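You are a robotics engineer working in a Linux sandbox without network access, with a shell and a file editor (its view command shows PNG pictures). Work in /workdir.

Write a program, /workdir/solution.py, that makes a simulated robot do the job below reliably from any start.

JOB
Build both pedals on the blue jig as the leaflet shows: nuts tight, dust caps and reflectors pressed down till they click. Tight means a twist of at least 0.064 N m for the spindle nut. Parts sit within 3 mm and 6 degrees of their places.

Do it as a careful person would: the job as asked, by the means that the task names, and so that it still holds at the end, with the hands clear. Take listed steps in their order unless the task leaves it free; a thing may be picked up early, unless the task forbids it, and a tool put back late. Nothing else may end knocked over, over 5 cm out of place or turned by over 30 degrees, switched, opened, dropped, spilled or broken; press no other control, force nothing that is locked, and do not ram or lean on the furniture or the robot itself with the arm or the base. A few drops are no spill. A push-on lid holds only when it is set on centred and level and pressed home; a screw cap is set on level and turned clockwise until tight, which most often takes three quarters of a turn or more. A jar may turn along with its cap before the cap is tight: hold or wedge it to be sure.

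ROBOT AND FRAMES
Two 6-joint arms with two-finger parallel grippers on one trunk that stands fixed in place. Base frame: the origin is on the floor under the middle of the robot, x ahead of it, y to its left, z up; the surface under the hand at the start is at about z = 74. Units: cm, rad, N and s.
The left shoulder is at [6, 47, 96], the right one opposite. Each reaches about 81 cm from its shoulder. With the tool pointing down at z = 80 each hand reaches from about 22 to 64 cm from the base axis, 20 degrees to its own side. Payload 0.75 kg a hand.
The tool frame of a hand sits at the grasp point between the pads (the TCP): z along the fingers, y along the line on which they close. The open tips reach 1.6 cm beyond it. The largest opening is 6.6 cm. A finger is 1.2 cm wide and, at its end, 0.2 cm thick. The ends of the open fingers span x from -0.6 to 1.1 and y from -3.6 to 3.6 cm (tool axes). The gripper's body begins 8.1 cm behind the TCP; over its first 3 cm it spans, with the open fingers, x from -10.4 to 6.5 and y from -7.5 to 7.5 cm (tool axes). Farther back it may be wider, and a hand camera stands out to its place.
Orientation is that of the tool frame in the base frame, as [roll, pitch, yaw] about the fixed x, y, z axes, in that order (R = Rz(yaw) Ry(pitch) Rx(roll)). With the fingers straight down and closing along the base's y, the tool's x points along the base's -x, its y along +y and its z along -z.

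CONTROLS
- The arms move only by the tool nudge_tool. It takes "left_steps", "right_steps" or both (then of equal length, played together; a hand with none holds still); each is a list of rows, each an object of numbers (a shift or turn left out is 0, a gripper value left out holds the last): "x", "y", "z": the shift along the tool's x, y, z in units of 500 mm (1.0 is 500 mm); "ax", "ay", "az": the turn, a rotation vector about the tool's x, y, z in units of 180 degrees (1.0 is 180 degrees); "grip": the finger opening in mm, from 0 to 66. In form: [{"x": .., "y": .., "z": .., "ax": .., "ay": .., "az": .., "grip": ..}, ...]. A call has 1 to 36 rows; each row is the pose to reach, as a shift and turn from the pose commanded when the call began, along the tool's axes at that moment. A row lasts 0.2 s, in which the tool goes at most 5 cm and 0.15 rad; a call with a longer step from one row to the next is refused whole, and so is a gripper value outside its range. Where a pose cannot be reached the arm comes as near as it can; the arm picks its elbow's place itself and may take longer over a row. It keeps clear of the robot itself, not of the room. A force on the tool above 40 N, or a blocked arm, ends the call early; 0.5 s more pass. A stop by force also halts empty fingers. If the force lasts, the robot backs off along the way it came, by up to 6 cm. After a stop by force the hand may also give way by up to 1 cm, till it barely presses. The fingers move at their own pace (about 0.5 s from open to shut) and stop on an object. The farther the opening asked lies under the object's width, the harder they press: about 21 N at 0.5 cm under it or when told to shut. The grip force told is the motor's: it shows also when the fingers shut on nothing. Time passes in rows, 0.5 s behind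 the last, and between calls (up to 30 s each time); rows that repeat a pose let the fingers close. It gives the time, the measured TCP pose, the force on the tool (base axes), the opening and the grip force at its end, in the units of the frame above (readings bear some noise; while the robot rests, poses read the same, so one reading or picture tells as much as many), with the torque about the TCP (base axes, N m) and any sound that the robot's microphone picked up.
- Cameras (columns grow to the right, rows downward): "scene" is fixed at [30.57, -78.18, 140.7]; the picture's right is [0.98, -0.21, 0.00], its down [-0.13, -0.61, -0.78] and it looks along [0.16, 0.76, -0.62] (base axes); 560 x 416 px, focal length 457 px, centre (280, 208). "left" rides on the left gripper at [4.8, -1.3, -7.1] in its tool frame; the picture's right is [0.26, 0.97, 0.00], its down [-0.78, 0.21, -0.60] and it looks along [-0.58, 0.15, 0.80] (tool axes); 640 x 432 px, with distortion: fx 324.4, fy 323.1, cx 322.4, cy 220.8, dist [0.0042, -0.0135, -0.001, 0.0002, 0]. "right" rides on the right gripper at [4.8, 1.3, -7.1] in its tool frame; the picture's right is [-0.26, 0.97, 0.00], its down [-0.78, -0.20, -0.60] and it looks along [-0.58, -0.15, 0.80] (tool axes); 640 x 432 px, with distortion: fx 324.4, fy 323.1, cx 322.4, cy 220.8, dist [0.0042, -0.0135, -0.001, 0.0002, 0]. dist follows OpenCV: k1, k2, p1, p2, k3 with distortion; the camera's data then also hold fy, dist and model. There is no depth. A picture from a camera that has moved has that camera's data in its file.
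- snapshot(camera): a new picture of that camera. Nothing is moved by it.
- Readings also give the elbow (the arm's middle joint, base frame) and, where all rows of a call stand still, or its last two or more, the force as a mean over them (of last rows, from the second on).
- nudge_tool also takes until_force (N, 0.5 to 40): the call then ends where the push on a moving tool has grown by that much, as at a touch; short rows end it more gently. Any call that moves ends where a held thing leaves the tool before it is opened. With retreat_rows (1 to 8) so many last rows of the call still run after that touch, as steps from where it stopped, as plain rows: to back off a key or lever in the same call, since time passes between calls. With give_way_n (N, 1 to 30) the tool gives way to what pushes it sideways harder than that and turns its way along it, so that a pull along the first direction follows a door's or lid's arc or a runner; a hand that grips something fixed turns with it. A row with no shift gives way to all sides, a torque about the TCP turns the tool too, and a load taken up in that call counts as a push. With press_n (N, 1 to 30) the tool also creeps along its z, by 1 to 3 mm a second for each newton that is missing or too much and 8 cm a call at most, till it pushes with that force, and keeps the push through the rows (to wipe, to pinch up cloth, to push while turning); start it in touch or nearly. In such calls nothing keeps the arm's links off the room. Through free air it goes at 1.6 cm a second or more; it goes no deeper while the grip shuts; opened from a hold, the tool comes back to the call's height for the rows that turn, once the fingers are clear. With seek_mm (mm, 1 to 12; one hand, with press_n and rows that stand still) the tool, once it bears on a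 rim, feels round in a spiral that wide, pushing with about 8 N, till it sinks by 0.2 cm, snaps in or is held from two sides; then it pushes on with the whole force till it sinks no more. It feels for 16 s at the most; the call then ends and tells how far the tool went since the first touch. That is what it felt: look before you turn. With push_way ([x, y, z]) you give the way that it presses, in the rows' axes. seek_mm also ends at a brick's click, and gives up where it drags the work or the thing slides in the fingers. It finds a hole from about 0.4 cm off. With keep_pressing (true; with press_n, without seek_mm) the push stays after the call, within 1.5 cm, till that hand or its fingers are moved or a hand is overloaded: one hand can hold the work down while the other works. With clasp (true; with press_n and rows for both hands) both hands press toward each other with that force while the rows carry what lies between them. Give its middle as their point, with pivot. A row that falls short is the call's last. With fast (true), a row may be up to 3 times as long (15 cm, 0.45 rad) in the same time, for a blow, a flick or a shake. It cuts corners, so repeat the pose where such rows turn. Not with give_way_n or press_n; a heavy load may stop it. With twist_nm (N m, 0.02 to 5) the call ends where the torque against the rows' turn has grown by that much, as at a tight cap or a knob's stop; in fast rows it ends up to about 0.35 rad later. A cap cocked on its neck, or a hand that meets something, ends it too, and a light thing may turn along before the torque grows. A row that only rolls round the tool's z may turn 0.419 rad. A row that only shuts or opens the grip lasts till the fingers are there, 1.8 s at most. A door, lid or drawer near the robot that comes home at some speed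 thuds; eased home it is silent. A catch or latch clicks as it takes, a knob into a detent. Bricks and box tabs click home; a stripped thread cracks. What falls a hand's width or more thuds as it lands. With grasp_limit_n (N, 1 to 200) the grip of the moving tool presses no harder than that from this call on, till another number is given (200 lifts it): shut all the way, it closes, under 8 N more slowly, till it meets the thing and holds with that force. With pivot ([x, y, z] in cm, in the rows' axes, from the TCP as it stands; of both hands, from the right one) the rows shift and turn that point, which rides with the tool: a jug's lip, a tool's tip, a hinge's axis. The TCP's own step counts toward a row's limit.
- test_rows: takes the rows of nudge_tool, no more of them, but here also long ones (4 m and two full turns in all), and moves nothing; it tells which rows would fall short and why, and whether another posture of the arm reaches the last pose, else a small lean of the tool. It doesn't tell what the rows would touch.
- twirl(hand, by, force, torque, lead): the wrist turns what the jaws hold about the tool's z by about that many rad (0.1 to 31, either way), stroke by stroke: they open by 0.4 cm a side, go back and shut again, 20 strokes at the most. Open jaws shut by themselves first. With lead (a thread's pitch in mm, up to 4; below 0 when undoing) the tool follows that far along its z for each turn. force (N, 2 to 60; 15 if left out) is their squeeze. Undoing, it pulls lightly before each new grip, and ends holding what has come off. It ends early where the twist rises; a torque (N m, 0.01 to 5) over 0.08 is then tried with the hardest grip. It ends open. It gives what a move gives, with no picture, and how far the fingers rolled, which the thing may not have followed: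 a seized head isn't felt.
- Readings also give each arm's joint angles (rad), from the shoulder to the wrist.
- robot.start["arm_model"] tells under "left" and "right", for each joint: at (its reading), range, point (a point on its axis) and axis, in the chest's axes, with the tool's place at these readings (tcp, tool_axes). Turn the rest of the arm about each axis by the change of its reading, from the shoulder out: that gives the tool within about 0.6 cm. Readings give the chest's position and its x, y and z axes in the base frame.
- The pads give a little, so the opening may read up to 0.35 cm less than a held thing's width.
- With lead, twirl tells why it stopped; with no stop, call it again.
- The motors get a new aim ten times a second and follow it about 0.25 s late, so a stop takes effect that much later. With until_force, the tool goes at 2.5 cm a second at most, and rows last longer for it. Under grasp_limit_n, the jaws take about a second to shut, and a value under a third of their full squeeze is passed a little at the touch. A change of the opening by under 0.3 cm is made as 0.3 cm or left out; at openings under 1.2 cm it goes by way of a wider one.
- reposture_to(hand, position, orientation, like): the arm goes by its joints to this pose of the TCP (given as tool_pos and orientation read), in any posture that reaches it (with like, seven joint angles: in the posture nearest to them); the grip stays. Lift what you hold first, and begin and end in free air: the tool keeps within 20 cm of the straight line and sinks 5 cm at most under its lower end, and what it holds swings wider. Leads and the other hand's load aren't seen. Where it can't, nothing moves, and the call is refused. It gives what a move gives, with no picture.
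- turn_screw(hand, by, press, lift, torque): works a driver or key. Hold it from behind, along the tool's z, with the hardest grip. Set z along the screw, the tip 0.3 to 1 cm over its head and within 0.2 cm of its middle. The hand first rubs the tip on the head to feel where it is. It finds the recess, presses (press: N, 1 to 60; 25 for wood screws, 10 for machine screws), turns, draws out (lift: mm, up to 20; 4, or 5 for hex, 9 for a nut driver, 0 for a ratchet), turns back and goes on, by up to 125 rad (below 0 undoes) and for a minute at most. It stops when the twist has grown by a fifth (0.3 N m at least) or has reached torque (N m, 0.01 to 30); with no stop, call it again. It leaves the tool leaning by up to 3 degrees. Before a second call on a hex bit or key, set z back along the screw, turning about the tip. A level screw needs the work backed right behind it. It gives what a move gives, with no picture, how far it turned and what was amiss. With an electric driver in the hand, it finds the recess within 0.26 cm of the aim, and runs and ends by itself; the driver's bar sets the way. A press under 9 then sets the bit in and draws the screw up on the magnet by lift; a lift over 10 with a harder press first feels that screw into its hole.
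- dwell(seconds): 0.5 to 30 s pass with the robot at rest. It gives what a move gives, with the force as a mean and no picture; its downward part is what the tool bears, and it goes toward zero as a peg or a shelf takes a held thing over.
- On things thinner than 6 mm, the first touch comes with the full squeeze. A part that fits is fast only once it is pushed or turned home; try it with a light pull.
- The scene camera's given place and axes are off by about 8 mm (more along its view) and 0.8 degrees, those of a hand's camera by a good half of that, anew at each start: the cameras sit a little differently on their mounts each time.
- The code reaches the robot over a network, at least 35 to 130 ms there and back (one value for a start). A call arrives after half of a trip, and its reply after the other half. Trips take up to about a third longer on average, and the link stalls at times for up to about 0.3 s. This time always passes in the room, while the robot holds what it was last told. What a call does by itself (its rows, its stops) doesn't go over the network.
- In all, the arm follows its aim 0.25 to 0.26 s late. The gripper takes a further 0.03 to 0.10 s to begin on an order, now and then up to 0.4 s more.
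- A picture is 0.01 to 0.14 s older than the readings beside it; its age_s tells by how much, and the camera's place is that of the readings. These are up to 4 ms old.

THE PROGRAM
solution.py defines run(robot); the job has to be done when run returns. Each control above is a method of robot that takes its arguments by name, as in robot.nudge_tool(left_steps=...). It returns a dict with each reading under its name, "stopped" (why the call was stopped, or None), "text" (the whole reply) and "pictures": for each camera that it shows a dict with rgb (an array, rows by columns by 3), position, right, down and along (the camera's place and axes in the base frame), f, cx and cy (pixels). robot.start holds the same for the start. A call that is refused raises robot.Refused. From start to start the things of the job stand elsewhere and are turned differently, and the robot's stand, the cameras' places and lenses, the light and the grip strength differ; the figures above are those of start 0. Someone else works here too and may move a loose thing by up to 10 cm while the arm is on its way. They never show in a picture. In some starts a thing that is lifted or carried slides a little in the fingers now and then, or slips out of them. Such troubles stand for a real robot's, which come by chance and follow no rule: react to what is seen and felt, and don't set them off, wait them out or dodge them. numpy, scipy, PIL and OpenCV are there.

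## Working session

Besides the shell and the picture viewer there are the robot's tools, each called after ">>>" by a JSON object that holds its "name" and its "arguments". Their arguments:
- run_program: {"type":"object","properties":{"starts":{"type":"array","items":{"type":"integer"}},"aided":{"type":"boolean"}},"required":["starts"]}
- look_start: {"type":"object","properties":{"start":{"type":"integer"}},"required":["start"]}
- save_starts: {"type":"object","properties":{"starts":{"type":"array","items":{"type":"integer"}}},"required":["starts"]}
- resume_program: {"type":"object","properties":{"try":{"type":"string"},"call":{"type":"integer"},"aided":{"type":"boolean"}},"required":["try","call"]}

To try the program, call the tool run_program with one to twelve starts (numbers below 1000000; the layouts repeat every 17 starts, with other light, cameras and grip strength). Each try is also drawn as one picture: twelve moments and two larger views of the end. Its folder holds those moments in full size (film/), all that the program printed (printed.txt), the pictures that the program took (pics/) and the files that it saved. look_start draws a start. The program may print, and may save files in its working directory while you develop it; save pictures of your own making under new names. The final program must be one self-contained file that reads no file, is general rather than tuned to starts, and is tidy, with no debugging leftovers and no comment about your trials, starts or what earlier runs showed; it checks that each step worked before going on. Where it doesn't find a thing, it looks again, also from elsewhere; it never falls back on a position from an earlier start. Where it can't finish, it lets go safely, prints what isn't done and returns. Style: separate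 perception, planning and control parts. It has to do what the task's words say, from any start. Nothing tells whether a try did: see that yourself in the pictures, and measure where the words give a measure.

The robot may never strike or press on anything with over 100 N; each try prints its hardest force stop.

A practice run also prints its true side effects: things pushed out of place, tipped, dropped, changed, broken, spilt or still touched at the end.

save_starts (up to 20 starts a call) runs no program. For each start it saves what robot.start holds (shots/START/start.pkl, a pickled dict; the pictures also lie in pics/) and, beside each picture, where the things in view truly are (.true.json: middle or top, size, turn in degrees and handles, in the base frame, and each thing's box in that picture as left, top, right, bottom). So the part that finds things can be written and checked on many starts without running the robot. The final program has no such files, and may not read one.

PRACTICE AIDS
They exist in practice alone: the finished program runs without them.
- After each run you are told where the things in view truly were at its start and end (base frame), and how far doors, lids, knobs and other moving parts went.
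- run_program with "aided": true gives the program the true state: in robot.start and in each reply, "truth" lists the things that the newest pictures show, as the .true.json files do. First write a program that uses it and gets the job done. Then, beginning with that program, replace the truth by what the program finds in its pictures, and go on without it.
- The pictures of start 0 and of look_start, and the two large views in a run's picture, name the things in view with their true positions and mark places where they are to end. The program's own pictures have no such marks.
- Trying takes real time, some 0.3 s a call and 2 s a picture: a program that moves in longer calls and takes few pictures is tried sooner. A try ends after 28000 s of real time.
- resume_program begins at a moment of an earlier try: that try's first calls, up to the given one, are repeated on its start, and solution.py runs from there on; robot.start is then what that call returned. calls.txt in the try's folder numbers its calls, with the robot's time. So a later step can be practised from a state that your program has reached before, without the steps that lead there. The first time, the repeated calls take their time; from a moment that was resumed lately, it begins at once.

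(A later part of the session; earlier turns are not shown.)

```bash
cd /workdir; cat src/p5_hand.py src/p6_scene.py
```

```text
# ======================================================================================
# Perception: where the hands truly are
# ======================================================================================

class Kinematics:
    """An arm's joints and its tool pose, from the shoulder. side is 1 on the left and -1 on the right."""

    UPPER, FORE, HAND = np.array([5.955, 0, 30]), 30.0, 19.973
    LOW = np.array([-2.9, -1.75, 0.42, -2.95, 0.1, -2.98])
    HIGH = np.array([2.9, 1.212, 3.0, 2.95, 2.12, 2.98])
    SPARE = np.array([0.1, 0.009, 0.08, 0.08, 0.05, 0.05])

    def __init__(self, side):
        self.sign = -side

    def forward(self, q):
        """The tool's pose, and a point on each joint's axis with that axis."""
        waist = rz(self.sign * q[0])
        elbow = waist @ ry(q[1]) @ self.UPPER
        forearm = waist @ ry(q[1] + q[2])
        wrist = elbow + self.FORE * forearm[:, 2]
        rolled = forearm @ rz(self.sign * q[3])
        axes = rolled @ ry(q[4]) @ rz(self.sign * q[5])
        points = np.array([0 * EZ, 0 * EZ, elbow, wrist, wrist, wrist])
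        lines = np.array([self.sign * EZ, waist[:, 1], waist[:, 1], self.sign * forearm[:, 2], rolled[:, 1],
                          self.sign * axes[:, 2]])
        return pose(wrist + self.HAND * axes[:, 2], axes), points, lines

    def jacobian(self, q, offset=(0, 0, 0)):
        """Shift and turn per joint of a point that rides on the tool."""
        tool, points, lines = self.forward(q)
        return np.vstack([np.cross(lines, apply(tool, offset) - points).T, lines.T])

    def solve(self, tool):
        """The joint angles, elbow up, that bring the tool to a pose, or to each of many, or stretch the arm toward it."""
        x, y, z = np.moveaxis(tool[..., :3, 3] - self.HAND * tool[..., :3, 2], -1, 0)
        upper, crank = math.hypot(*self.UPPER), math.atan2(self.UPPER[0], self.UPPER[2])
        bend = np.arccos(np.clip((x * x + y * y + z * z - upper ** 2 - self.FORE ** 2) / (2 * upper * self.FORE), -1, 1))
        waist = np.arctan2(y, x)
        lean = np.arctan2(np.hypot(x, y), z) - np.arctan2(self.FORE * np.sin(bend), upper + self.FORE * np.cos(bend))
        (cw, cp), (sw, sp) = np.cos([waist, lean + bend]), np.sin([waist, lean + bend])
        forearm = np.array([[cw * cp, sw * cp, -sp], [-sw, cw, 0 * cw], [cw * sp, sw * sp, cp]])
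        m = np.einsum('ij...,...jk->ik...', forearm, tool[..., :3, :3])
        return np.stack([self.sign * waist, lean - crank, bend + crank, self.sign * np.arctan2(m[1, 2], m[0, 2]),
                         np.arccos(np.clip(m[2, 2], -1, 1)), self.sign * np.arctan2(m[2, 1], -m[2, 0])], -1)

    def allows(self, q):
        return np.all((q > self.LOW) & (q < self.HIGH), axis=-1)

    def confine(self, q):
        return np.clip(q, self.LOW - self.SPARE, self.HIGH + self.SPARE)


class Links:
    """The joints' readings with their unknown offsets, as a frame of the belief."""

    def __init__(self, base, kinematics):
        self.parent, self.kinematics = base, kinematics
        self.reading, self.offsets = np.zeros(6), np.zeros(6)
        self.rows = base.belief.add(self, np.array([0.8, 0.8, 0.8, 2.0, 1.5, 4.0]) * DEG)

    def correct(self, delta):
        self.offsets = self.offsets + delta

    def placed(self, delta):
        above, jacobian = self.parent.placed(delta)
        tool, points, lines = self.kinematics.forward(self.reading + self.offsets + delta[self.rows])
        lines = lines @ above[:3, :3].T
        jacobian[:, self.rows] = np.vstack([np.cross(apply(above, points), lines).T, lines.T])
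        return above @ tool, jacobian

    @property
    def pose(self):
        return self.parent.pose @ self.kinematics.forward(self.reading + self.offsets)[0]


def camera_pose(picture):
    axes = np.column_stack([picture['right'], picture['down'], picture['along']])
    return pose(picture['position'], Rotation.from_matrix(axes).as_matrix())


class Hand:
    """The true tool, fingers and camera of one arm, as the readings and the pictures tell them."""

    SLACK = spread(0.05, 0.12)

    def __init__(self, belief, name, start):
        self.name, self.side = name, 1 if name == 'left' else -1
        self.kinematics = Kinematics(self.side)
        self.shoulder = np.array(start['arm_model'][name]['point'][1]) + start['chest position']
        self.links = Links(Frame(belief, None, pose(self.shoulder), spread(0.4, 0.4)), self.kinematics)
        self.flange = Frame(belief, self.links, pose(), spread(0.1, 0.2))
        self.tool = Frame(belief, self.flange, pose(), self.SLACK)
        self.mount = inverse(self._reading(start)) @ camera_pose(start['pictures'][name])
        self.camera = Frame(belief, self.tool, self.mount, spread(0.4, 0.4))
        self.fingers = [Thing(belief, 'finger', finger_shape(s), self.tool, pose(), spread(0, 0)) for s in (-1, 1)]
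        self.read_pose = self.latest = self._reading(start)
        self.gap, self.squeeze, self.force, self.torque = 0.0, 0.0, np.zeros(3), np.zeros(3)
        self.read(start)

    def _reading(self, reply):
        return pose(reply[self.name + '_tool_pos'], Rotation.from_euler('xyz', reply[self.name + '_orientation']).as_matrix())

    def read(self, reply):
        self.gap, self.squeeze = reply[self.name + '_finger_gap'], reply[self.name + '_gripper_force']
        self.force, self.torque = (np.array(reply[self.name + key], float) for key in ('_ft_force', '_torque'))
        for finger, s in zip(self.fingers, (-1, 1)):
            finger.reset(self.tool, pose(EY * s * self.gap / 2), spread([0, 0.02, 0], 0))
        self.latest = self._reading(reply)
        self.moved_to(self.latest)

    def moved_to(self, reading):
        """Takes a new reading; what the last pictures told about the slack fades with the way gone."""
        way = np.linalg.norm(reading[:3, 3] - self.read_pose[:3, 3]) / 25 + 0.002
        way += np.linalg.norm(turn_vector(reading[:3, :3] @ self.read_pose[:3, :3].T))
        keep, tool = math.exp(-way), self.tool
        tool.local = pose(keep * tool.local[:3, 3], turn(keep * turn_vector(tool.local[:3, :3])))
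        tool.belief.cov[tool.rows] *= keep
        tool.belief.cov[:, tool.rows] *= keep
        tool.loosen(self.SLACK * math.sqrt(1 - keep ** 2))
        self.read_pose = reading
        self.links.reading = self.kinematics.solve(shifted(reading, -self.shoulder))

    @property
    def joints(self):
        return self.links.reading

    def joints_for(self, tool):
        """The readings at which the true tool has a pose."""
        local = inverse(self.links.parent.pose) @ tool @ inverse(self.flange.local @ self.tool.local)
        return self.kinematics.solve(local) - self.links.offsets

    def tool_at(self, joints):
        local = self.kinematics.forward(joints + self.links.offsets)[0]
        return self.links.parent.pose @ local @ self.flange.local @ self.tool.local

    def reaches(self, tool):
        return self.kinematics.allows(self.joints_for(tool))


# ======================================================================================
# Perception: finding the things
# ======================================================================================

PALETTE = ('table', 'wood', 'jig', 'green', 'orange', 'black', 'white')
TELLTALE = {'body': 'green', 'cap': 'black', 'seal': 'black', 'reflector': 'orange'}
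TABLE_AREA = np.array([[18.0, -61.0], [92.0, 61.0]])
SPINS = tuple(spread(0.003, [0.03, 0.03, degrees]) for degrees in (1.5, 6, 14))


class Mishap(Exception):
    """A step went wrong; the text says how."""


def grown(mask, pixels):
    return cv2.dilate(mask.astype(np.uint8), np.ones((2 * pixels + 1,) * 2, np.uint8)) > 0


def on_table(points):
    return np.all((points[..., :2] > TABLE_AREA[0]) & (points[..., :2] < TABLE_AREA[1]), axis=-1)


class HandView(View):
    """A picture by a hand's camera, with the colour class of each pixel and what the fingers leave free."""

    def __init__(self, picture, hand, things):
        super().__init__(picture, hand.camera, things + hand.fingers)
        self.hand, self.reading = hand, camera_pose(picture) @ inverse(hand.mount)
        self.recall()
        self.fit(hand.fingers)

    def recall(self, things=None):
        """Puts the hand back, in the belief, to where it took this picture, and takes up things found since."""
        self.hand.moved_to(self.reading)
        if things is not None:
            self.things = things + self.hand.fingers
        return self

    def free(self):
        covered = sum(self.silhouette(finger.shape.solids, finger.pose) for finger in self.hand.fingers)
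        return ~grown(covered, 8)

    def classes(self):
        """Each pixel's place in the palette; the table tells the light's colour."""
        smooth = cv2.GaussianBlur(self.features, (0, 0), 0.8)
        table = self.free & (np.abs(smooth - NOMINAL[COLOUR_ID['table']]) < [0.45, 0.12, 0.17]).all(2)
        if table.mean() > 0.03:
            smooth -= (np.median(smooth[table], axis=0) - NOMINAL[COLOUR_ID['table']]) * [1, 0.6, 0.6]
        errors = [np.square(smooth - NOMINAL[COLOUR_ID[name]]) @ np.float32([0.3, 1, 1]) for name in PALETTE]
        return np.argmin(errors, axis=0).astype(np.uint8)

    def coloured(self, name):
        return self.free & (self.classes == PALETTE.index(name))

    def strange(self, kind):
        """The pixels that no known thing explains and that may show a part of a kind, and all it may show in."""
        known = np.zeros(self.free.shape, np.uint8)
        for thing in self.things:
            self.silhouette(thing.shape.solids[thing.name == 'tray':], thing.pose, known)
        unknown = self.free & ~grown(known, 3)
        if kind in TELLTALE:
            return unknown & self.coloured(TELLTALE[kind]), unknown
        contrast = cv2.GaussianBlur(self.features - colour_features(cv2.medianBlur(self.rgb, 51)), (0, 0), 0.8)
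        return unknown & (np.linalg.norm(contrast, axis=2) > 0.13), unknown


def best_patch(views, colour, level, patch, rim, yaws, allowed=lambda places: True):
    """The pose on the table at which a patch of a colour, with other colours in a rim round it, fits the views best.
    Patch and rim are rectangles given by two corners."""
    cell = 0.5
    grid = np.stack(np.meshgrid(*(np.arange(low, high, cell) for low, high in TABLE_AREA.T), [level], indexing='ij'), -1)[:, :, 0]
    votes, seen = np.zeros(grid.shape[:2]), np.zeros(grid.shape[:2])
    for view in views:
        pixels = view.recall().pixels(grid).astype(np.float32)
        visible, coloured = (cv2.remap(mask.astype(np.uint8), pixels, None, cv2.INTER_NEAREST)
                             for mask in (view.free, view.coloured(colour)))
        votes, seen = votes + 2.0 * coloured - visible, seen + visible
    span = np.arange(-50, 51) * cell
    best = (-np.inf, None)
    for yaw in yaws:
        local = np.stack(np.meshgrid(span, span, indexing='ij'), -1) @ rz(yaw)[:2, :2]
        inner, outer = (np.all((local > corners[0]) & (local < corners[1]), axis=2) for corners in (patch, rim))
        score = cv2.filter2D(votes / (seen + 0.5), -1, 2.0 * inner - outer, borderType=cv2.BORDER_CONSTANT)
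        place = np.unravel_index(np.argmax(np.where(allowed(grid), score, -np.inf)), score.shape)
        best = max(best, (score[place] / outer.sum(), pose(grid[place], rz(yaw))), key=lambda pair: pair[0])
    return best


class Part(Thing):
    """A part of a pedal. Its state is 'lost', 'free', 'held' or 'built'; a held one has a holder and a grasp."""

    def __init__(self, belief, kind):
        super().__init__(belief, kind, SHAPES[kind], None, pose(), spread(0, 0))
        self.state, self.holder, self.grasp = 'lost', None, None

    @property
    def centre(self):
        return apply(self.pose, self.shape.middle)

    def lose(self):
        self.attach(None)
        self.state, self.holder = 'lost', None


class Pedal:
    """One socket of the jig. A spindle rocks in it under a push, so all that is built rides on a frame that may sway."""

    def __init__(self, jig, side):
        self.side, self.body = side, None
        self.seat = Frame(jig.belief, jig, pose((0, side * SOCKET_Y, SOCKET_FLOOR)), spread(0.03, [0.4, 0.4, 0]))
        self.sway = Frame(jig.belief, self.seat, pose(), spread(0, 0))

    def rock(self, degrees, rise=0.0):
        """Expects the spindle upright and seated, give or take an angle and a height."""
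        self.sway.reset(self.seat, pose(), spread([degrees / 60, degrees / 60, degrees / 30 + rise], [degrees, degrees, 0]))

    @property
    def yaw(self):
        """The body's turn against the jig's own axes; in line with the jig it is a quarter turn."""
        return math.atan2(self.body.local[1, 0], self.body.local[0, 0])


class Scene:
    """The hands, the fixed things and the parts, as far as they are known."""

    def __init__(self, robot):
        self.robot, self.belief = robot, Belief()
        self.hands = [Hand(self.belief, name, robot.start) for name in ('left', 'right')]
        self.jig = Thing(self.belief, 'jig', jig_shape(), None, pose(), spread(0, 0))
        self.leaflet = Thing(self.belief, 'leaflet', leaflet_shape(), None, pose(), spread(0, 0))
        self.trays = {side: Thing(self.belief, 'tray', tray_shape(side), None, pose(), spread(0, 0)) for side in (1, -1)}
        self.kits = {side: [Part(self.belief, name.strip(' 12')) for name in (*TRAY_PLACES, 'body', 'cap')] for side in (1, -1)}
        self.parts = self.kits[1] + self.kits[-1]
        self.pedals = {side: Pedal(self.jig, side) for side in (1, -1)}
        self.fixed = []

    @property
    def floor(self):
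        """The height over which only known things stand."""
        return TABLE if self.fixed else TABLE + 16

    @property
    def things(self):
        return self.fixed + [part for part in self.parts if part.state != 'lost']

    def view(self, hand):
        return HandView(self.robot.snapshot(camera=hand.name)['pictures'][hand.name], hand, self.things)

    @contextlib.contextmanager
    def recalling(self):
        """Lets older views be used, and afterwards puts the hands back where they are."""
        yield
        for hand in self.hands:
            hand.moved_to(hand.latest)

    @contextlib.contextmanager
    def imagining(self, moves):
        """Lets parts stand elsewhere for a while; each move is a part, a parent frame and a pose in it."""
        before = [(part, part.parent, part.local) for part, _, _ in moves]
        for part, parent, local in moves:
            part.parent, part.local = parent, local
        yield
        for part, parent, local in before:
            part.parent, part.local = parent, local

    def group(self, base):
        """A fixed thing with the parts that stand in it."""
        def root(frame):
            return root(frame.parent) if frame.parent else frame
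        return [thing for thing in self.things if root(thing) is base]

    def anchor(self, view, skip=()):
        """Fits the jig and the trays with what they hold, which also tells where the hand is."""
        supports = [(view.fit([thing for thing in self.group(base) if thing not in skip]), view.count)
                    for base in (self.jig, *self.trays.values())]
        return sum(support * count for support, count in supports) / (sum(count for _, count in supports) + 1)

    def lay_out(self, views):
        """Finds the jig, the trays with their parts and the leaflet in views from above; tells whether it did."""
        rough = spread([1.0, 1.0, 0.01], [0.01, 0.01, 3])
        score, place = best_patch(views, 'jig', TABLE + JIG_TOP, ((-1.8, -9.2), (1.8, 9.2)), ((-4, -12), (4, 12)),
                                  np.arange(-88, 90, 4) * DEG)
        self.jig.reset(None, shifted(place, -JIG_TOP * EZ), rough)
        for side, tray in self.trays.items():
            found, place = best_patch(views, 'wood', TABLE + TRAY_HEIGHT, ((-11.5, -12.5), (11.5, 12.5)), ((-14, -15), (14, 15)),
                                      np.arange(-45, 46, 3) * DEG, lambda at: side * (at[..., 1] - self.jig.position[1]) > 5)
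            tray.reset(None, place @ pose(-tray.shape.centres[0] * [1, 1, 0]), rough)
            score = min(score, found)
            for part, at in zip(self.kits[side], TRAY_PLACES.values()):
                yaw = {'nut': 30, 'reflector': 90}.get(part.name, 0) * DEG
                part.reset(tray, pose(np.multiply(at, [1, side, 1]), rz(yaw)), spread([0.06, 0.06, 0.02], [0.5, 0.5, 2]))
                part.state = 'free'
        if score < 0.15:
            return False
        self.fixed = [self.jig, *self.trays.values()]
        views = sorted(views, key=lambda view: -np.sum(view.coloured('wood')) - 4 * np.sum(view.coloured('jig')))
        supports = [self.anchor(view.recall(self.things)) for view in views]
        _, place = best_patch(views, 'white', TABLE, ((0, -21), (5, 21)), ((-3, -23), (5, 23)), np.arange(-30, 31, 3) * DEG,
                              lambda at: at[..., 0] > self.jig.position[0] + 5)
        self.leaflet.reset(None, place, rough)
        self.fixed.append(self.leaflet)
        for view in views:
            view.recall(self.things).fit([self.leaflet])
        return np.median(supports) > 0.5

    def level_at(self, points):
        """The height of the table, tray or jig under each point."""
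        levels = np.full(len(points), TABLE)
        for thing, solid in ((self.trays[1], 0), (self.trays[-1], 0), (self.jig, 0), (self.jig, 1)):
            corners, local = thing.shape.solids[solid], apply(inverse(thing.pose), points)
            over = np.all((local > corners.min(0))[:, :2] & (local < corners.max(0))[:, :2], axis=1)
            levels[over] = thing.position[2] + corners[:, 2].max()
        return levels

    def _guesses(self, view, part, blob, unknown):
        """Resting poses of a part whose silhouettes cover a blob, each with its overlap."""
        def middle(mask):
            moments = cv2.moments(mask.astype(np.uint8), True)
            return np.array([moments['m10'], moments['m01']]) / max(moments['m00'], 1)

        shape, pixel, area, guesses = part.shape, middle(blob), blob.sum(), []
        for (name, (axes, height)), rise in itertools.product(RESTS[part.name].items(), (0, 0.5, TRAY_HEIGHT, JIG_TOP)):
            centre = view.on_level(pixel, TABLE + rise + height + (axes @ shape.middle)[2])
            around = centre + 0.3 * shape.radius * np.array([0 * EX, EX, -EX, EY, -EY])
            if not on_table(centre) or np.abs(self.level_at(around) - TABLE - rise).min() > 0.2:
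                continue
            lying = abs(axes[2, 2]) < 0.5
            for yaw in np.arange(0, 360 if lying else {'body': 180, 'nut': 60}.get(part.name, 1), 15) * DEG:
                place = pose(centre - rz(yaw) @ axes @ shape.middle, rz(yaw) @ axes)
                covered = view.silhouette(shape.solids, place) & unknown
                if 0.3 * area < covered.sum() < 3 * area:
                    place = shifted(place, centre - view.on_level(middle(covered), centre[2]))
                    whole = view.silhouette(shape.solids, place)
                    shared = np.sum(whole & blob)
                    overlap = shared / (np.sum(whole & unknown) + area - shared)
                    guesses.append((overlap * min(1, 1.5 * shared / max(whole.sum(), 1)), name, place))
        return sorted(guesses, key=lambda guess: -guess[0])

    def spot(self, part, views, near=None, within=np.inf):
        """Looks for a loose part among what the views leave unexplained; tells whether it was found."""
        last, known, part.state, blobs = part.pose, int(on_table(part.position) and part.position[2] < TABLE + 6), 'lost', []
        for view in views:
            mask, unknown = view.recall(self.things).strange(part.name)
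            count, labels, sizes, centres = cv2.connectedComponentsWithStats(grown(mask, 2).astype(np.uint8))
            for k in range(1, count):
                at = view.on_level(centres[k], TABLE + 1)
                size = sizes[k, 2:4].max() * np.linalg.norm(at - view.camera.position) / view.focal[0] / part.shape.radius
                if 0.9 < size < 6 and (near is None or np.linalg.norm((at - near)[:2]) < within):
                    guesses = self._guesses(view, part, mask & (labels == k), unknown)
                    blobs += [(guesses, view)] if guesses and guesses[0][0] > 0.3 else []
        tries = sorted(blobs, key=lambda blob: -blob[0][0][0])[:6] or [([], views[0])] * known
        for guesses, view in tries:
            places = [last] * known
            for rest in RESTS[part.name]:
                places += [place for _, name, place in guesses if name == rest][:3]
            if self._place(part, view.recall(self.things + [part]), places):
                for other in views:
                    if other is not view:
                        other.recall(self.things).fit([part])
                return True
        part.reset(None, last, spread(0, 0))
        return False

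    def _place(self, part, view, places):
        """Takes the best fitting of some poses for a part, level or leaning; tells whether one fits."""
        def score(place, doubt):
            part.reset(None, place, doubt)
            support, delta, _ = view.match([part])
            points = apply(part.placed(delta)[0], part.shape.middle + 0.85 * (part.shape.points - part.shape.middle))
            sunk = np.any(points[:, 2] < self.level_at(points) - 0.35)
            return 0 if sunk or view.count < 14 else support + 0.6 * view.likeness(part, delta)

        level, leaning = spread([0.4, 0.4, 0.04], [1, 1, 8]), spread([0.5, 0.5, 0.4], 12)
        options = sorted(((score(place, level), place, level) for place in places), key=lambda option: -option[0])
        options += [(score(place, leaning) - 0.08, place, leaning) for _, place, _ in options[:3]
                    if self.level_at(apply(place, 1.2 * part.shape.points)).max() > TABLE]
        best, place, doubt = max(options, key=lambda option: option[0])
        part.reset(None, place, doubt)
        if best > 0 and view.fit([part], 0.55) >= 0.55:
            part.state = 'free'
        return part.state == 'free'

    @staticmethod
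    def confirms(view, part):
        """Whether a view shows a part where it is thought to be, by its edges and its colours.
        The collar under a seal has the same edges and mirrors dark things, so a seal has to show more clearly."""
        return view.fit([part]) * view.presence(part) > (0.6 if part.name == 'seal' else 0.22)

    def follow_spin(self, view, body):
        """Fits a body that may have turned on its spindle. If it has turned far, the green in the view tells how far."""
        def overlap(by):
            covered = (view.silhouette(body.shape.solids, body.pose @ pose(axes=rz(by))) > 0) & clear
            return 2 * np.sum(covered & view.coloured('green')) - np.sum(covered)

        if view.track(body, SPINS, body.pose, 0.55) < 0.55:
            before, clear = body.local, view.free.copy()
            for other in self.things:
                if other.name == 'body' and other is not body:
                    clear &= view.silhouette(other.shape.solids, other.pose) == 0
            body.local = before @ pose(axes=rz(max(np.arange(-90, 90, 5) * DEG, key=overlap)))
            if view.track(body, SPINS[1:], body.pose, 0.55) < 0.55:
                body.local = before

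    def check_loose(self, view, skip):
        """Gives up the places of loose parts that should show in a view and don't: they have been moved."""
        for part in self.parts:
            if part.state == 'free' and part.parent is None and part is not skip and part.name in TELLTALE:
                if view.fit([part]) < 0.3 and view.count > 45:
                    part.lose()
```

```bash
cd /workdir; cat src/p7_plan.py
```

```text
# ======================================================================================
# Planning: how parts are held and where they go
# ======================================================================================

def tool_axes(azimuth, lean):
    """Fingers that lean from straight down toward an azimuth. The camera rides below them and sees
    the work from the side; with a lean under zero it rides above them and sees the work from the top."""
    return rz(azimuth + math.pi * (lean < 0)) @ ry(math.pi - lean)


PAD = np.array([(x, 0, FINGER_TIP - back) for back in np.arange(0, 3, 0.04)
                for x in np.arange(-0.17 - 0.35 * back, 0.83 + 0.11 * back, 0.04)])


def pad_point(axes, depth):
    """The middle of the pads at a depth over their lowest corner, in the tool's frame."""
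    heights = PAD @ axes[2]
    return PAD[np.abs(heights - heights.min() - depth) < 0.04].mean(0)


def pad_pose(point, axes, depth):
    return pose(point - axes @ pad_point(axes, depth), axes)


# The tool's pose on a part, the point held, by how much the closing fingers turn the part, and the ways
# in which the hand may come: from 0, along the fingers, to 1, straight down.
Grasp = collections.namedtuple('Grasp', 'tool point width opening skew cost ways')


def grasps(point, width, opening, depth, leans, azimuths=(0,), skews=(0,), cost=0.0):
    """Grasps of a point from many ways, in degrees; with no depth, by the very ends of the fingers."""
    result = []
    for lean, sign, azimuth, skew in itertools.product(leans, (1, -1), azimuths, skews):
        axes = tool_axes((azimuth + skew) * DEG, sign * lean * DEG)
        pad = pad_point(axes * np.sign(90 - lean), depth) if depth else np.array([0.3, 0, 1.2])
        result.append(Grasp(pose(point - axes @ pad, axes), np.array(point, float), width, opening, skew * DEG,
                            cost + (skew / 14) ** 2, (0, 0.5, 1) if depth else (0,)))
    return result


LEANS = (26, 33, 40, 47, 54)
GRASPS = {
    'spindle': grasps((0, 0, 4.2), 1.12, 3.0, 1.15, (35, 42, 49, 55), range(0, 180, 10)),
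    'seal': grasps((0, 0, 0.15), 2.1, 3.4, 0.55, LEANS),
    'inner bearing': grasps((0, 0, 0.25), 2.14, 3.4, 0.65, LEANS),
    'outer bearing': grasps((0, 0, 0.25), 1.62, 3.0, 0.5, LEANS),
    'washer': grasps((0, 0, 0.1), 1.6, 3.0, 0.45, LEANS),
    'nut': grasps((0, 0, 0.3), 1.3, 2.8, 0.5, LEANS, (30,), (0, 10, -10, 20, -20)),
    'cap': (grasps((0, 0, 1.1), 2.58, 4.0, 0.7, (*LEANS, 61, 68, 126, 133, 140))
            + grasps((0, 0, 1.5), 2.58, 3.8, 0.5, range(38, 54, 2), (0, 5), cost=2)),
    'reflector': (grasps((0, 0, 5.7), 0.44, 2.4, 0.6, (24, 30, 36, 42, 48, 54), (90,))
                  + grasps((0, 0, 5.6), 1.3, 2.8, 0.5, (38, 45, 52), cost=3)),
    'body': (grasps((0, 0, 8.0), 2.04, 4.5, 1.1, (12, *LEANS, 61), skews=(0, 10, -10, 20, -20))
             + grasps((2.6, 0, 7.9), 1.98, 4.5, 0.9, (*LEANS, 61), (0, 180), (0, 10, -10, 20, -20), cost=2)
             + grasps((0, 0, 8.65), 2.06, 3.4, 0.22, (40, 47, 54, 61, 68), range(40, 150, 10), cost=4)
             + grasps((0, 0, 5.7), 1.82, 3.2, None, (58, 64, 70), (90,), cost=7))}
GRIP_LIMITS = {'seal': 8, 'cap': 22}

# The heights of a part's foot where it meets what takes it, where it is surely in, where it is let go
# and where it then rests; how far off centre it may be; the lean that shows the work best, and the
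# cost of leaning the other way.
Fit = collections.namedtuple('Fit', 'entry deep release seat snug lean other_way')
FITS = {
    'spindle': Fit(1.9, 0.45, 0.05, 0.0, 0.3, 35, 4),
    'seal': Fit(SPINDLE_LENGTH, 4.0, 2.9, 2.35, 0.4, 33, 4),
    'inner bearing': Fit(SPINDLE_LENGTH, 4.2, 3.15, 2.65, 0.4, 33, 4),
    'body': Fit(SPINDLE_LENGTH, 2.98, 2.7, 2.65, 0.4, 36, 1),
    'outer bearing': Fit(SPINDLE_LENGTH, 12.3, 11.85, 10.97, 0.15, -33, 12),
    'washer': Fit(SPINDLE_LENGTH, 12.3, 11.95, 11.45, 0.15, -33, 12),
    'nut': Fit(SPINDLE_LENGTH, 12.75, 11.9, 12.45, 0.1, -33, 12),
    'cap': Fit(SPINDLE_LENGTH, 11.36, 10.9, 11.25, 0.1, -33, 3),
    'reflector': Fit(FRAME_TOP, 4.3, 3.4, 2.6, 0.4, 42, 5)}

# The parts that click: the height of their foot once they have, and the hardest push to give them.
Snap = collections.namedtuple('Snap', 'home force')
SNAPS = {'cap': Snap(11.1, 56), 'reflector': Snap(2.4, 32)}


class Place:
    """Where a part of a kind belongs on a pedal; reflectors have one at each end of the body."""

    def __init__(self, pedal, kind, part, end=0):
        self.pedal, self.kind, self.part, self.end, self.fit = pedal, kind, part, end, FITS[kind]
        self.yaws = np.arange(0, {'body': 180, 'nut': 60}.get(kind, 1), 10) * DEG
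        self.clicked, self.wrench, self.done = False, None, False

    def __str__(self):
        return f"the {'left' if self.pedal.side > 0 else 'right'} pedal's {self.kind}"

    @property
    def base(self):
        return self.pedal.body if self.end else self.pedal.sway

    def local(self, height, yaw=0.0):
        return pose((self.end * CHANNEL_X, 0, height), rz(yaw))

    def pose(self, height, yaw=0.0):
        return self.base.pose @ self.local(height, yaw)

    def yaw_of(self, part_pose):
        return math.atan2(*(inverse(self.base.pose) @ part_pose)[1::-1, 0])

    def take(self, yaw):
        """From now on the part is expected at rest in this place."""
        doubt = spread(0.01, [0.1, 0.1, 0]) if self.kind == 'spindle' else spread([0.03, 0.03, 0.06], [0.4, 0.4, 3])
        self.part.reset(self.base, self.local(SNAPS[self.kind].home if self.clicked else self.fit.seat, yaw), doubt)
        self.part.state = 'built'


# ======================================================================================
# Planning: reach, room and ways
# ======================================================================================

def gripper_points(side):
    """Points on the gripper's bar, housing and cameras, in the tool's frame."""
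    def prism(half, corners):
        return np.array([(x, y, z) for y in (-half, half) for x, z in corners], float), 'black'

    return Shape([box((-3.2, 2.9), 7.6, (-11.1, -8.1), 'black'), box(3, 4, (-23, -11.1), 'black'),
                  prism(2.3, ((-10.5, -9.4), (-6.4, -11.3), (-11.7, -12), (-7.6, -13.9))),
                  prism(2, ((-7, -11.5), (-7.6, -13.9), (-2.5, -11.5), (-2.5, -15))),
                  box((3.9, 6.5), (-1.3 * side - 1.2, -1.3 * side + 1.2), (-9.3, -6.7), 'black')]).surface(1.1)


GRIPPER = {side: gripper_points(side) for side in (1, -1)}
FINGER = finger_shape(1).surface(0.7)
STAND_FRONT, STAND_TOP = 18.0, 85.0
STAND_OFF = 7.0
LIFT = 2.6
RUN_UP = 14 * DEG


@functools.cache
def load_points(kind):
    return SHAPES[kind].surface(0.9)


def raised(tools, height):
    """One pose or many, moved up."""
    result = np.array(tools)
    result[..., 2, 3] += height
    return result


def backed(tools, way):
    """One pose of the tool or many, drawn back along the fingers."""
    return tools @ pose(-way * EZ)


def approach(tool, way, share):
    """The pose that lies a share of the stand-off before a grasp, on one of its ways."""
    return shifted(tool, share * (STAND_OFF - 2 * way) * unit(way * EZ - (1 - way) * tool[:3, 2]))


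def push_pose(body_pose, angle, way, end, axes):
    """The tool's pose at which shut fingertips touch one end of a body that has turned by an angle, to turn it on one way."""
    frame = body_pose @ pose(axes=rz(angle))
    ahead = frame[:3, 1] * end * way
    tips = np.vstack([(PAD + np.outer(0.18 + 0.43 * (FINGER_TIP - PAD[:, 2]), EY)) * [1, side, 1] for side in (1, -1)]) @ axes.T
    tips = tips[tips[:, 2] < tips[:, 2].min() + 0.65]
    middle = np.array([*tips[:, :2].mean(0), tips[:, 2].min()])
    contact = apply(frame, (4.0 * end, -0.99 * end * way, FRAME_TOP - 0.65))
    return pose(contact - middle - ahead * ((tips - middle) @ ahead).max(), axes)


def blend(start, end, share):
    """The pose that lies a share of the way from start to end."""
    rotation = turn(share * turn_vector(end[:3, :3] @ start[:3, :3].T)) @ start[:3, :3]
    return pose(start[:3, 3] + share * (end[:3, 3] - start[:3, 3]), rotation)


def steps_between(start, end, shift, angle):
    """How many steps of a shift and an angle at most lie between two poses, as a fraction."""
    far = np.linalg.norm(end[:3, 3] - start[:3, 3]) / shift
    return max(far, np.linalg.norm(turn_vector(end[:3, :3] @ start[:3, :3].T)) / angle)


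def straight(hand, start, end, step):
    """Joint readings along the straight way of the true tool from one pose to another."""
    count = max(1, math.ceil(steps_between(start, end, step, step * 0.045)))
    return [hand.kinematics.confine(hand.joints_for(blend(start, end, (k + 1) / count))) for k in range(count)]


def paced(hand, corners, step):
    """Joint readings through others, with even steps of the tool that start and end gently."""
    fine = np.vstack([np.linspace(a, b, math.ceil(np.abs(b - a).max() / 0.06) + 2)[:-1]
                      for a, b in zip(corners, corners[1:])] + [corners[-1]])
    tools = [hand.tool_at(q) for q in fine]
    way = np.cumsum([0] + [steps_between(a, b, step, 0.135) + 1e-9 for a, b in zip(tools, tools[1:])])
    count = math.ceil(way[-1]) + 1
    steps = np.minimum(1, np.minimum(np.arange(count) + 1, count - np.arange(count)) / 2)
    marks = np.cumsum(steps) * way[-1] / steps.sum()
    return list(np.column_stack([np.interp(marks, way, column) for column in fine.T]))


# The first leg of a part's way: who takes it how, where it goes, and whether that is its place.
Leg = collections.namedtuple('Leg', 'cost hand grasp target final')


class Planner:
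    """Weighs poses by how easily an arm reaches them and how much room they leave."""

    REGRASP = 9.0

    def __init__(self, scene):
        self.scene = scene

    @staticmethod
    def strain(hand, runs):
        """The cost of holding each run of tool poses (poses by runs): a stretched arm or straight wrist is unsteady."""
        q = hand.joints_for(np.asarray(runs))
        cost = (0.89 / np.maximum(q[..., 2], 0.1)) ** 5 + (0.25 / np.maximum(q[..., 4], 0.01)) ** 2
        cost += np.sum((np.maximum(np.abs(q[..., 3:]) - [1.4, 1.75, 2.5], 0) / [0.7, 0.2, 0.35]) ** 2, axis=-1)
        cost += (np.maximum(q[..., 1] - 1.16, 0) / 0.03) ** 2
        smooth = np.abs(np.diff(q, axis=0)).max(axis=(0, -1), initial=0) < 1.4
        return np.where(hand.kinematics.allows(q).all(0) & smooth, (cost.max(0) + cost[0]) / 2, np.inf)

    @staticmethod
    def _points(hand, tool, gap, load):
        """Points on the gripper with the forearm, and on the fingers with their load."""
        elbow, wrist = hand.kinematics.forward(hand.joints_for(tool))[1][2:4] + hand.shoulder
        forearm = np.linspace(wrist, elbow, 12)[:, None] + 4.5 * np.vstack([np.eye(3), -np.eye(3)])
        tips = [(FINGER + gap / 2 * EY) * [1, side, 1] for side in (1, -1)]
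        tips += [apply(load.local, load_points(load.name))] if load else []
        return np.vstack([apply(tool, GRIPPER[hand.side]), *forearm]), apply(tool, np.vstack(tips))

    def room(self, hand, tool, gap, load=None, skip=()):
        """How far the gripper, and how far the fingers with their load, stay from everything else."""
        bulk, tips = self._points(hand, tool, gap, load)
        points = np.vstack([bulk, tips])
        free = np.concatenate([bulk[:, 2], tips[:, 2] + 0.5]) - self.scene.floor
        free = np.minimum(free, np.maximum(points[:, 0] - STAND_FRONT, points[:, 2] - STAND_TOP))
        for thing in self.scene.things:
            if thing not in skip and thing.parent is not hand.tool:
                local = apply(inverse(thing.pose), points)
                near = np.linalg.norm(local - thing.shape.middle, axis=1) < thing.shape.radius + 3
                if near.any():
                    free[near] = np.minimum(free[near], thing.shape.distance(local[near]))
        return free[:len(bulk)].min(), free[len(bulk):].min()

    def crowding(self, hand, tools, gap, skip=()):
        """The cost of the least room at some poses."""
        cost = 0.0
        for tool in tools:
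            bulk, tips = self.room(hand, tool, gap, skip=skip)
            if bulk < 0.3 or tips < -0.1:
                return np.inf
            cost = max(cost, (max(1.6 - bulk, 0) / 0.5) ** 2 + (max(0.5 - tips, 0) / 0.3) ** 2)
        return cost

    def choose(self, runs, costs, gap, hands=None, skip=()):
        """The cost, hand and index of the best of many runs of tool poses (poses by runs)."""
        hands, runs, best = hands or self.scene.hands, np.asarray(runs), (np.inf, None, None)
        totals = np.array([self.strain(hand, runs) + costs for hand in hands])
        for h, k in zip(*np.unravel_index(np.argsort(totals, axis=None)[:300], totals.shape)):
            if totals[h, k] >= best[0] - 0.2:
                break
            total = totals[h, k] + self.crowding(hands[h], runs[:, k], gap, skip)
            best = (total, hands[h], k) if total < best[0] else best
        if best[1] is None:
            raise Mishap('neither hand gets there')
        return best

    def _aloft(self, hand, tool, height, gap, load):
        """A pose raised until nothing hangs under a height, and drawn in and righted as far as the arm needs."""
        tool = raised(tool, max(0, height - np.vstack(self._points(hand, tool, gap, load))[:, 2].min()))
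        wrist = tool[:3, 3] - Kinematics.HAND * tool[:3, 2] - hand.shoulder
        excess = np.hypot(*wrist[:2]) - math.sqrt(max(58.8 ** 2 - wrist[2] ** 2, 400))
        return hand.tool_at(hand.kinematics.confine(hand.joints_for(shifted(tool, -max(excess, 0) * unit(wrist * [1, 1, 0])))))

    def route(self, hand, target, gap, load=None):
        """Joint readings on the lowest way to a pose that keeps well clear of everything."""
        start, best = hand.tool.pose, (-np.inf, None)
        ends = [(end[:3, 3], min(self.room(hand, end, gap, load)) - 0.3) for end in (start, target)]
        for height in (0, 80, 85, 91, 94, 98, 102):
            first, last = (self._aloft(hand, end, height, gap, load) if height else end for end in (start, target))
            rise = [hand.joints, *straight(hand, start, first, 2)]
            drop = [hand.joints_for(last), *straight(hand, last, target, 2)]
            legs = ((rise, 3.0), ([rise[-1], drop[0]], 4.2), (drop, 3.0))
            path = [q for corners, step in legs if np.abs(corners[-1] - corners[0]).max() > 0.004
                    for q in paced(hand, corners, step)] or drop[-1:]
            margin, toll = 0.0, 0.015 * max(height - 80, 0)
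            for tool in map(hand.tool_at, path):
                need = min(2.2, *(room + 0.25 * np.linalg.norm(tool[:3, 3] - at) for at, room in ends))
                margin = min(margin, min(self.room(hand, tool, gap, load)) - need)
                if margin - toll < best[0]:
                    break
            best = max(best, (margin - toll, path), key=lambda pair: pair[0])
            if margin == 0:
                break
        if best[0] < -1.9:
            raise Mishap('no free way leads there')
        return best[1]

    def vantage(self, point, distance, sight=-EZ, hands=None):
        """A hand and a pose from which its camera sees a point, about along a line of sight."""
        options = []
        for hand in hands or self.scene.hands:
            axes = [tool_axes(azimuth * DEG, lean * DEG) for azimuth in range(-120, 121, 12) for lean in range(-59, 45, 8)]
            cameras = np.array([pose(axes=one) for one in axes]) @ hand.mount
            tools = np.array([pose(point - distance * camera[:3, 2] - camera[:3, 3], one) for camera, one in zip(cameras, axes)])
            costs = 30 * (1 - cameras[:, :3, 2] @ unit(sight)) + 0.3 * np.abs(hand.joints_for(tools) - hand.joints).max(1)
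            with contextlib.suppress(Mishap):
                cost, _, k = self.choose([tools], costs, 6.6, [hand])
                options.append((cost, hand, tools[k]))
        if not options:
            raise Mishap('neither hand gets a view there')
        return min(options, key=lambda option: option[0])[1:]

    def fingertips(self, point, depth, gap, azimuths, costs=lambda azimuth: 0, skip=()):
        """A hand and the tool's axes for working at a point with the pads, while the tool turns by some azimuths."""
        attitudes = [(azimuth * DEG, lean * DEG) for azimuth in range(-110, 111, 5) for lean in (-44, -36, -28, 22, 30, 37, 44, 51)]
        runs = [[pad_pose(point, tool_axes(azimuth + by, lean), depth) for azimuth, lean in attitudes] for by in azimuths]
        totals = [((lean - 30 * DEG * np.sign(lean)) / 0.3) ** 2 + (lean < 0) + costs(azimuth) for azimuth, lean in attitudes]
        _, hand, k = self.choose([*runs, backed(np.array(runs[0]), 4)], totals, gap, skip=skip)
        return hand, tool_axes(*attitudes[k])

    def sweep(self, body, by):
        """A hand, an end of the body and the tool's axes for pushing the body round by an angle."""
        options = [(end, tool_axes(azimuth * DEG, lean * DEG)) for end in (1, -1) for azimuth in range(-105, 106, 15)
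                   for lean in (-38, -25, 15, 30, 43)]
        angles = np.linspace(-RUN_UP * np.sign(by), by, 4)
        runs = np.array([[push_pose(body.pose, angle, np.sign(by), *option) for option in options] for angle in angles])
        riding = [thing for thing in self.scene.things if body in (thing, thing.parent)]
        _, hand, k = self.choose([raised(runs[0], 3), *runs], 0, 0, skip=riding)
        return hand, *options[k]

    def _rests(self, part):
        """Poses in which a part may be set down on clear spots of the table."""
        grid = np.array([(x, y, TABLE + 0.3) for x in np.arange(29.0, 52) for y in np.arange(-54.0, 55)])
        reach = max(part.shape.radius, 2.0) + 2.5
        for thing in self.scene.things:
            if thing is not part:
                grid = grid[thing.shape.distance(apply(inverse(thing.pose), grid), reach) >= reach]
        spots = {tuple(grid[np.argmin(np.linalg.norm(grid[:, :2] - wish, axis=1)), :2])
                 for wish in ((34, 0), (41, 0), (38, 9), (38, -9), (48, 48), (48, -48)) if len(grid)}
        return [pose(np.array([*spot, TABLE + height]) - rz(yaw) @ axes @ part.shape.middle * [1, 1, 0], rz(yaw) @ axes)
                for spot in sorted(spots) for axes, height in RESTS[part.name].values()
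                if part.name != 'body' or axes[2, 2] > 0.5
                for yaw in np.arange(0, 360 if abs(axes[2, 2]) < 0.5 else PERIODS.get(part.name, 1), 20) * DEG]

    def parking(self, part):
        """The pose on the table in which a held part is set down most easily; if need be, just as it hangs."""
        rests = self._rests(part)
        low = part.pose[2, 3] - apply(part.pose, part.shape.points)[:, 2].min()
        hanging = [pose((*rest[:2, 3], TABLE + low), part.pose[:3, :3]) for rest in rests[::3]]
        tools = np.reshape(rests + hanging, (-1, 4, 4)) @ inverse(part.local)
        costs = (np.arccos(np.clip(-tools[:, 2, 2], -1, 1)) / 0.7) ** 4 + 30 * (np.arange(len(tools)) >= len(rests))
        return (rests + hanging)[self.choose([raised(tools, 0.5), raised(tools, LIFT)], costs, part.grasp.opening, [part.holder])[2]]

    def grasp_pose(self, part_pose, grasp, share=0.0):
        """The tool's pose for a grasp, raised where the fingertips would dig into what lies under the part;
        or the pose a share of the stand-off before that."""
        tool = part_pose @ grasp.tool
        level = self.scene.level_at(apply(part_pose, [grasp.point]))[0]
        return approach(raised(tool, max(0, level + 0.06 - apply(tool, PAD)[:, 2].min())), grasp.ways[0], share)

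    def plan(self, place, detour=None):
        """The first leg of the best way to bring a part to its place. With a detour the part is set down
        in between; if that is left open, only where it pays. A leg of infinite cost means there is no way."""
        leg = self._search(place, self._rests(place.part) if detour else [], detour)
        if detour is None and leg.cost > self.REGRASP + 5:
            leg = self._search(place, self._rests(place.part), detour)
        return leg

    def _search(self, place, rests, detour):
        """Finds the cheapest chain of grasps over a part's poses; room is only checked along chains that look best."""
        part, fit, hands = place.part, place.fit, self.scene.hands
        holds = GRASPS[part.name] + ([part.grasp._replace(tool=inverse(part.local))] if part.state == 'held' else [])
        spins = np.array([pose(axes=rz(yaw * DEG)) for yaw in range(0, 360, PERIODS.get(part.name, 10))])
        poses, stops = np.array([part.pose, *rests, *(place.pose(fit.release + 0.4, yaw) for yaw in place.yaws)]), len(rests) + 1
        tools = poses[:, None, None] @ (spins @ np.array([hold.tool for hold in holds])[:, None])
        rises = np.where(np.arange(len(poses)) < stops, LIFT, fit.entry + 0.8 - fit.release)

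        tilt, slope = np.arccos(np.clip(-tools[..., 2, 2], -1, 1)) / DEG, np.abs(tools[..., 2, 1])
        attitude = (np.maximum(tilt - 45, 0) / 15) ** 2 + (slope / 0.2) ** 2
        attitude[stops:] = ((tilt[stops:] - abs(fit.lean)) / 14) ** 2 + fit.other_way * (tools[stops:, ..., 2, 0] * fit.lean > 0)
        attitude[stops:] += (part.name == 'body') * np.abs(place.yaws - math.pi / 2)[:, None, None]
        attitude[1:stops] += self.REGRASP
        usable = (tilt < 74) & (slope < 0.45)
        cost = np.full((len(hands), *usable.shape), np.inf)
        some = tools[usable]
        for h, hand in enumerate(hands):
            runs = [backed(some, STAND_OFF), some, raised(some, rises[np.nonzero(usable)[0]])]
            cost[h][usable] = self.strain(hand, runs[1:]) + attitude[usable] + np.minimum(0.1 * self.strain(hand, runs[:2]), 4)
        checked, ways = np.zeros(cost.shape, bool), collections.defaultdict(int)
        if part.state == 'held':
            cost[:, 0], checked[:, 0] = np.inf, True
            cost[hands.index(part.holder), 0, -1, 0] = 0

        for _ in range(600):
            chain, total = self._cheapest(cost, stops, np.array([hold.cost for hold in holds]), detour)
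            fresh = [index for index in chain if not checked[index]]
            if not fresh:
                break
            for h, p, g, s in fresh:
                tool = self.grasp_pose(poses[p] @ spins[s], holds[g]) if p < stops else tools[p, g, s]
                extra, ways[h, p, g, s] = self._access(hands[h], tool, rises[p], holds[g], p == 0, part)
                cost[h, p, g, s] += extra
                checked[h, p, g, s] = True
        if fresh or not chain:
            return Leg(np.inf, None, None, None, False)
        (h, _, g, s), (_, p, _, t) = chain[:2]
        grasp = holds[g]._replace(tool=spins[s] @ holds[g].tool, point=apply(spins[s], holds[g].point), ways=(ways[chain[0]],))
        return Leg(total, hands[h], grasp, tools[p, g, t] @ inverse(grasp.tool), p >= stops)

    def _access(self, hand, tool, rise, grasp, taking, part):
        """The cost of the room at a grasp, over it and on the best way to it or from it; and that way."""
        gap, best = grasp.opening - 0.4 * (not taking), (np.inf, 0)
        least = self.crowding(hand, [tool, raised(tool, rise / 2), raised(tool, rise)], gap, [part])
        for way in grasp.ways if taking else (0,):
            run = [approach(tool, way, share) for share in (0.5, 1)]
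            if least + 2 * way < best[0] and hand.reaches(run[1]):
                best = min(best, (max(least, self.crowding(hand, run, gap, [part])) + 2 * way, way))
        return best

    @staticmethod
    def _cheapest(cost, stops, grasp_costs, detour):
        """The indices (hand, pose, grasp, spin) of takes and puts from the first pose to a pose beyond stops, and their cost."""
        def onward(end=None):
            return (least + value[:, None])[:, 1:end].min(1, initial=np.inf) + grasp_costs

        least, value = cost.min(3), np.where(np.arange(cost.shape[1]) < stops, np.inf, 0)
        for _ in range(2 * (stops > 1)):
            value[:stops] = (least[:, :stops] + onward()[:, None]).min(axis=(0, 2))
        end = stops if detour else None
        total, chain, p = (least[:, 0] + onward(end)).min(), [], 0
        while p < stops and np.isfinite(total) and len(chain) < 8:
            h, g = np.unravel_index(np.argmin(least[:, p] + onward(end)), least[:, p].shape)
            following = 1 + np.argmin((least[h, :, g] + value)[1:end])
            chain += [(h, at, g, np.argmin(cost[h, at, g])) for at in (p, following)]
            p, end = following, None
        return chain, total
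```

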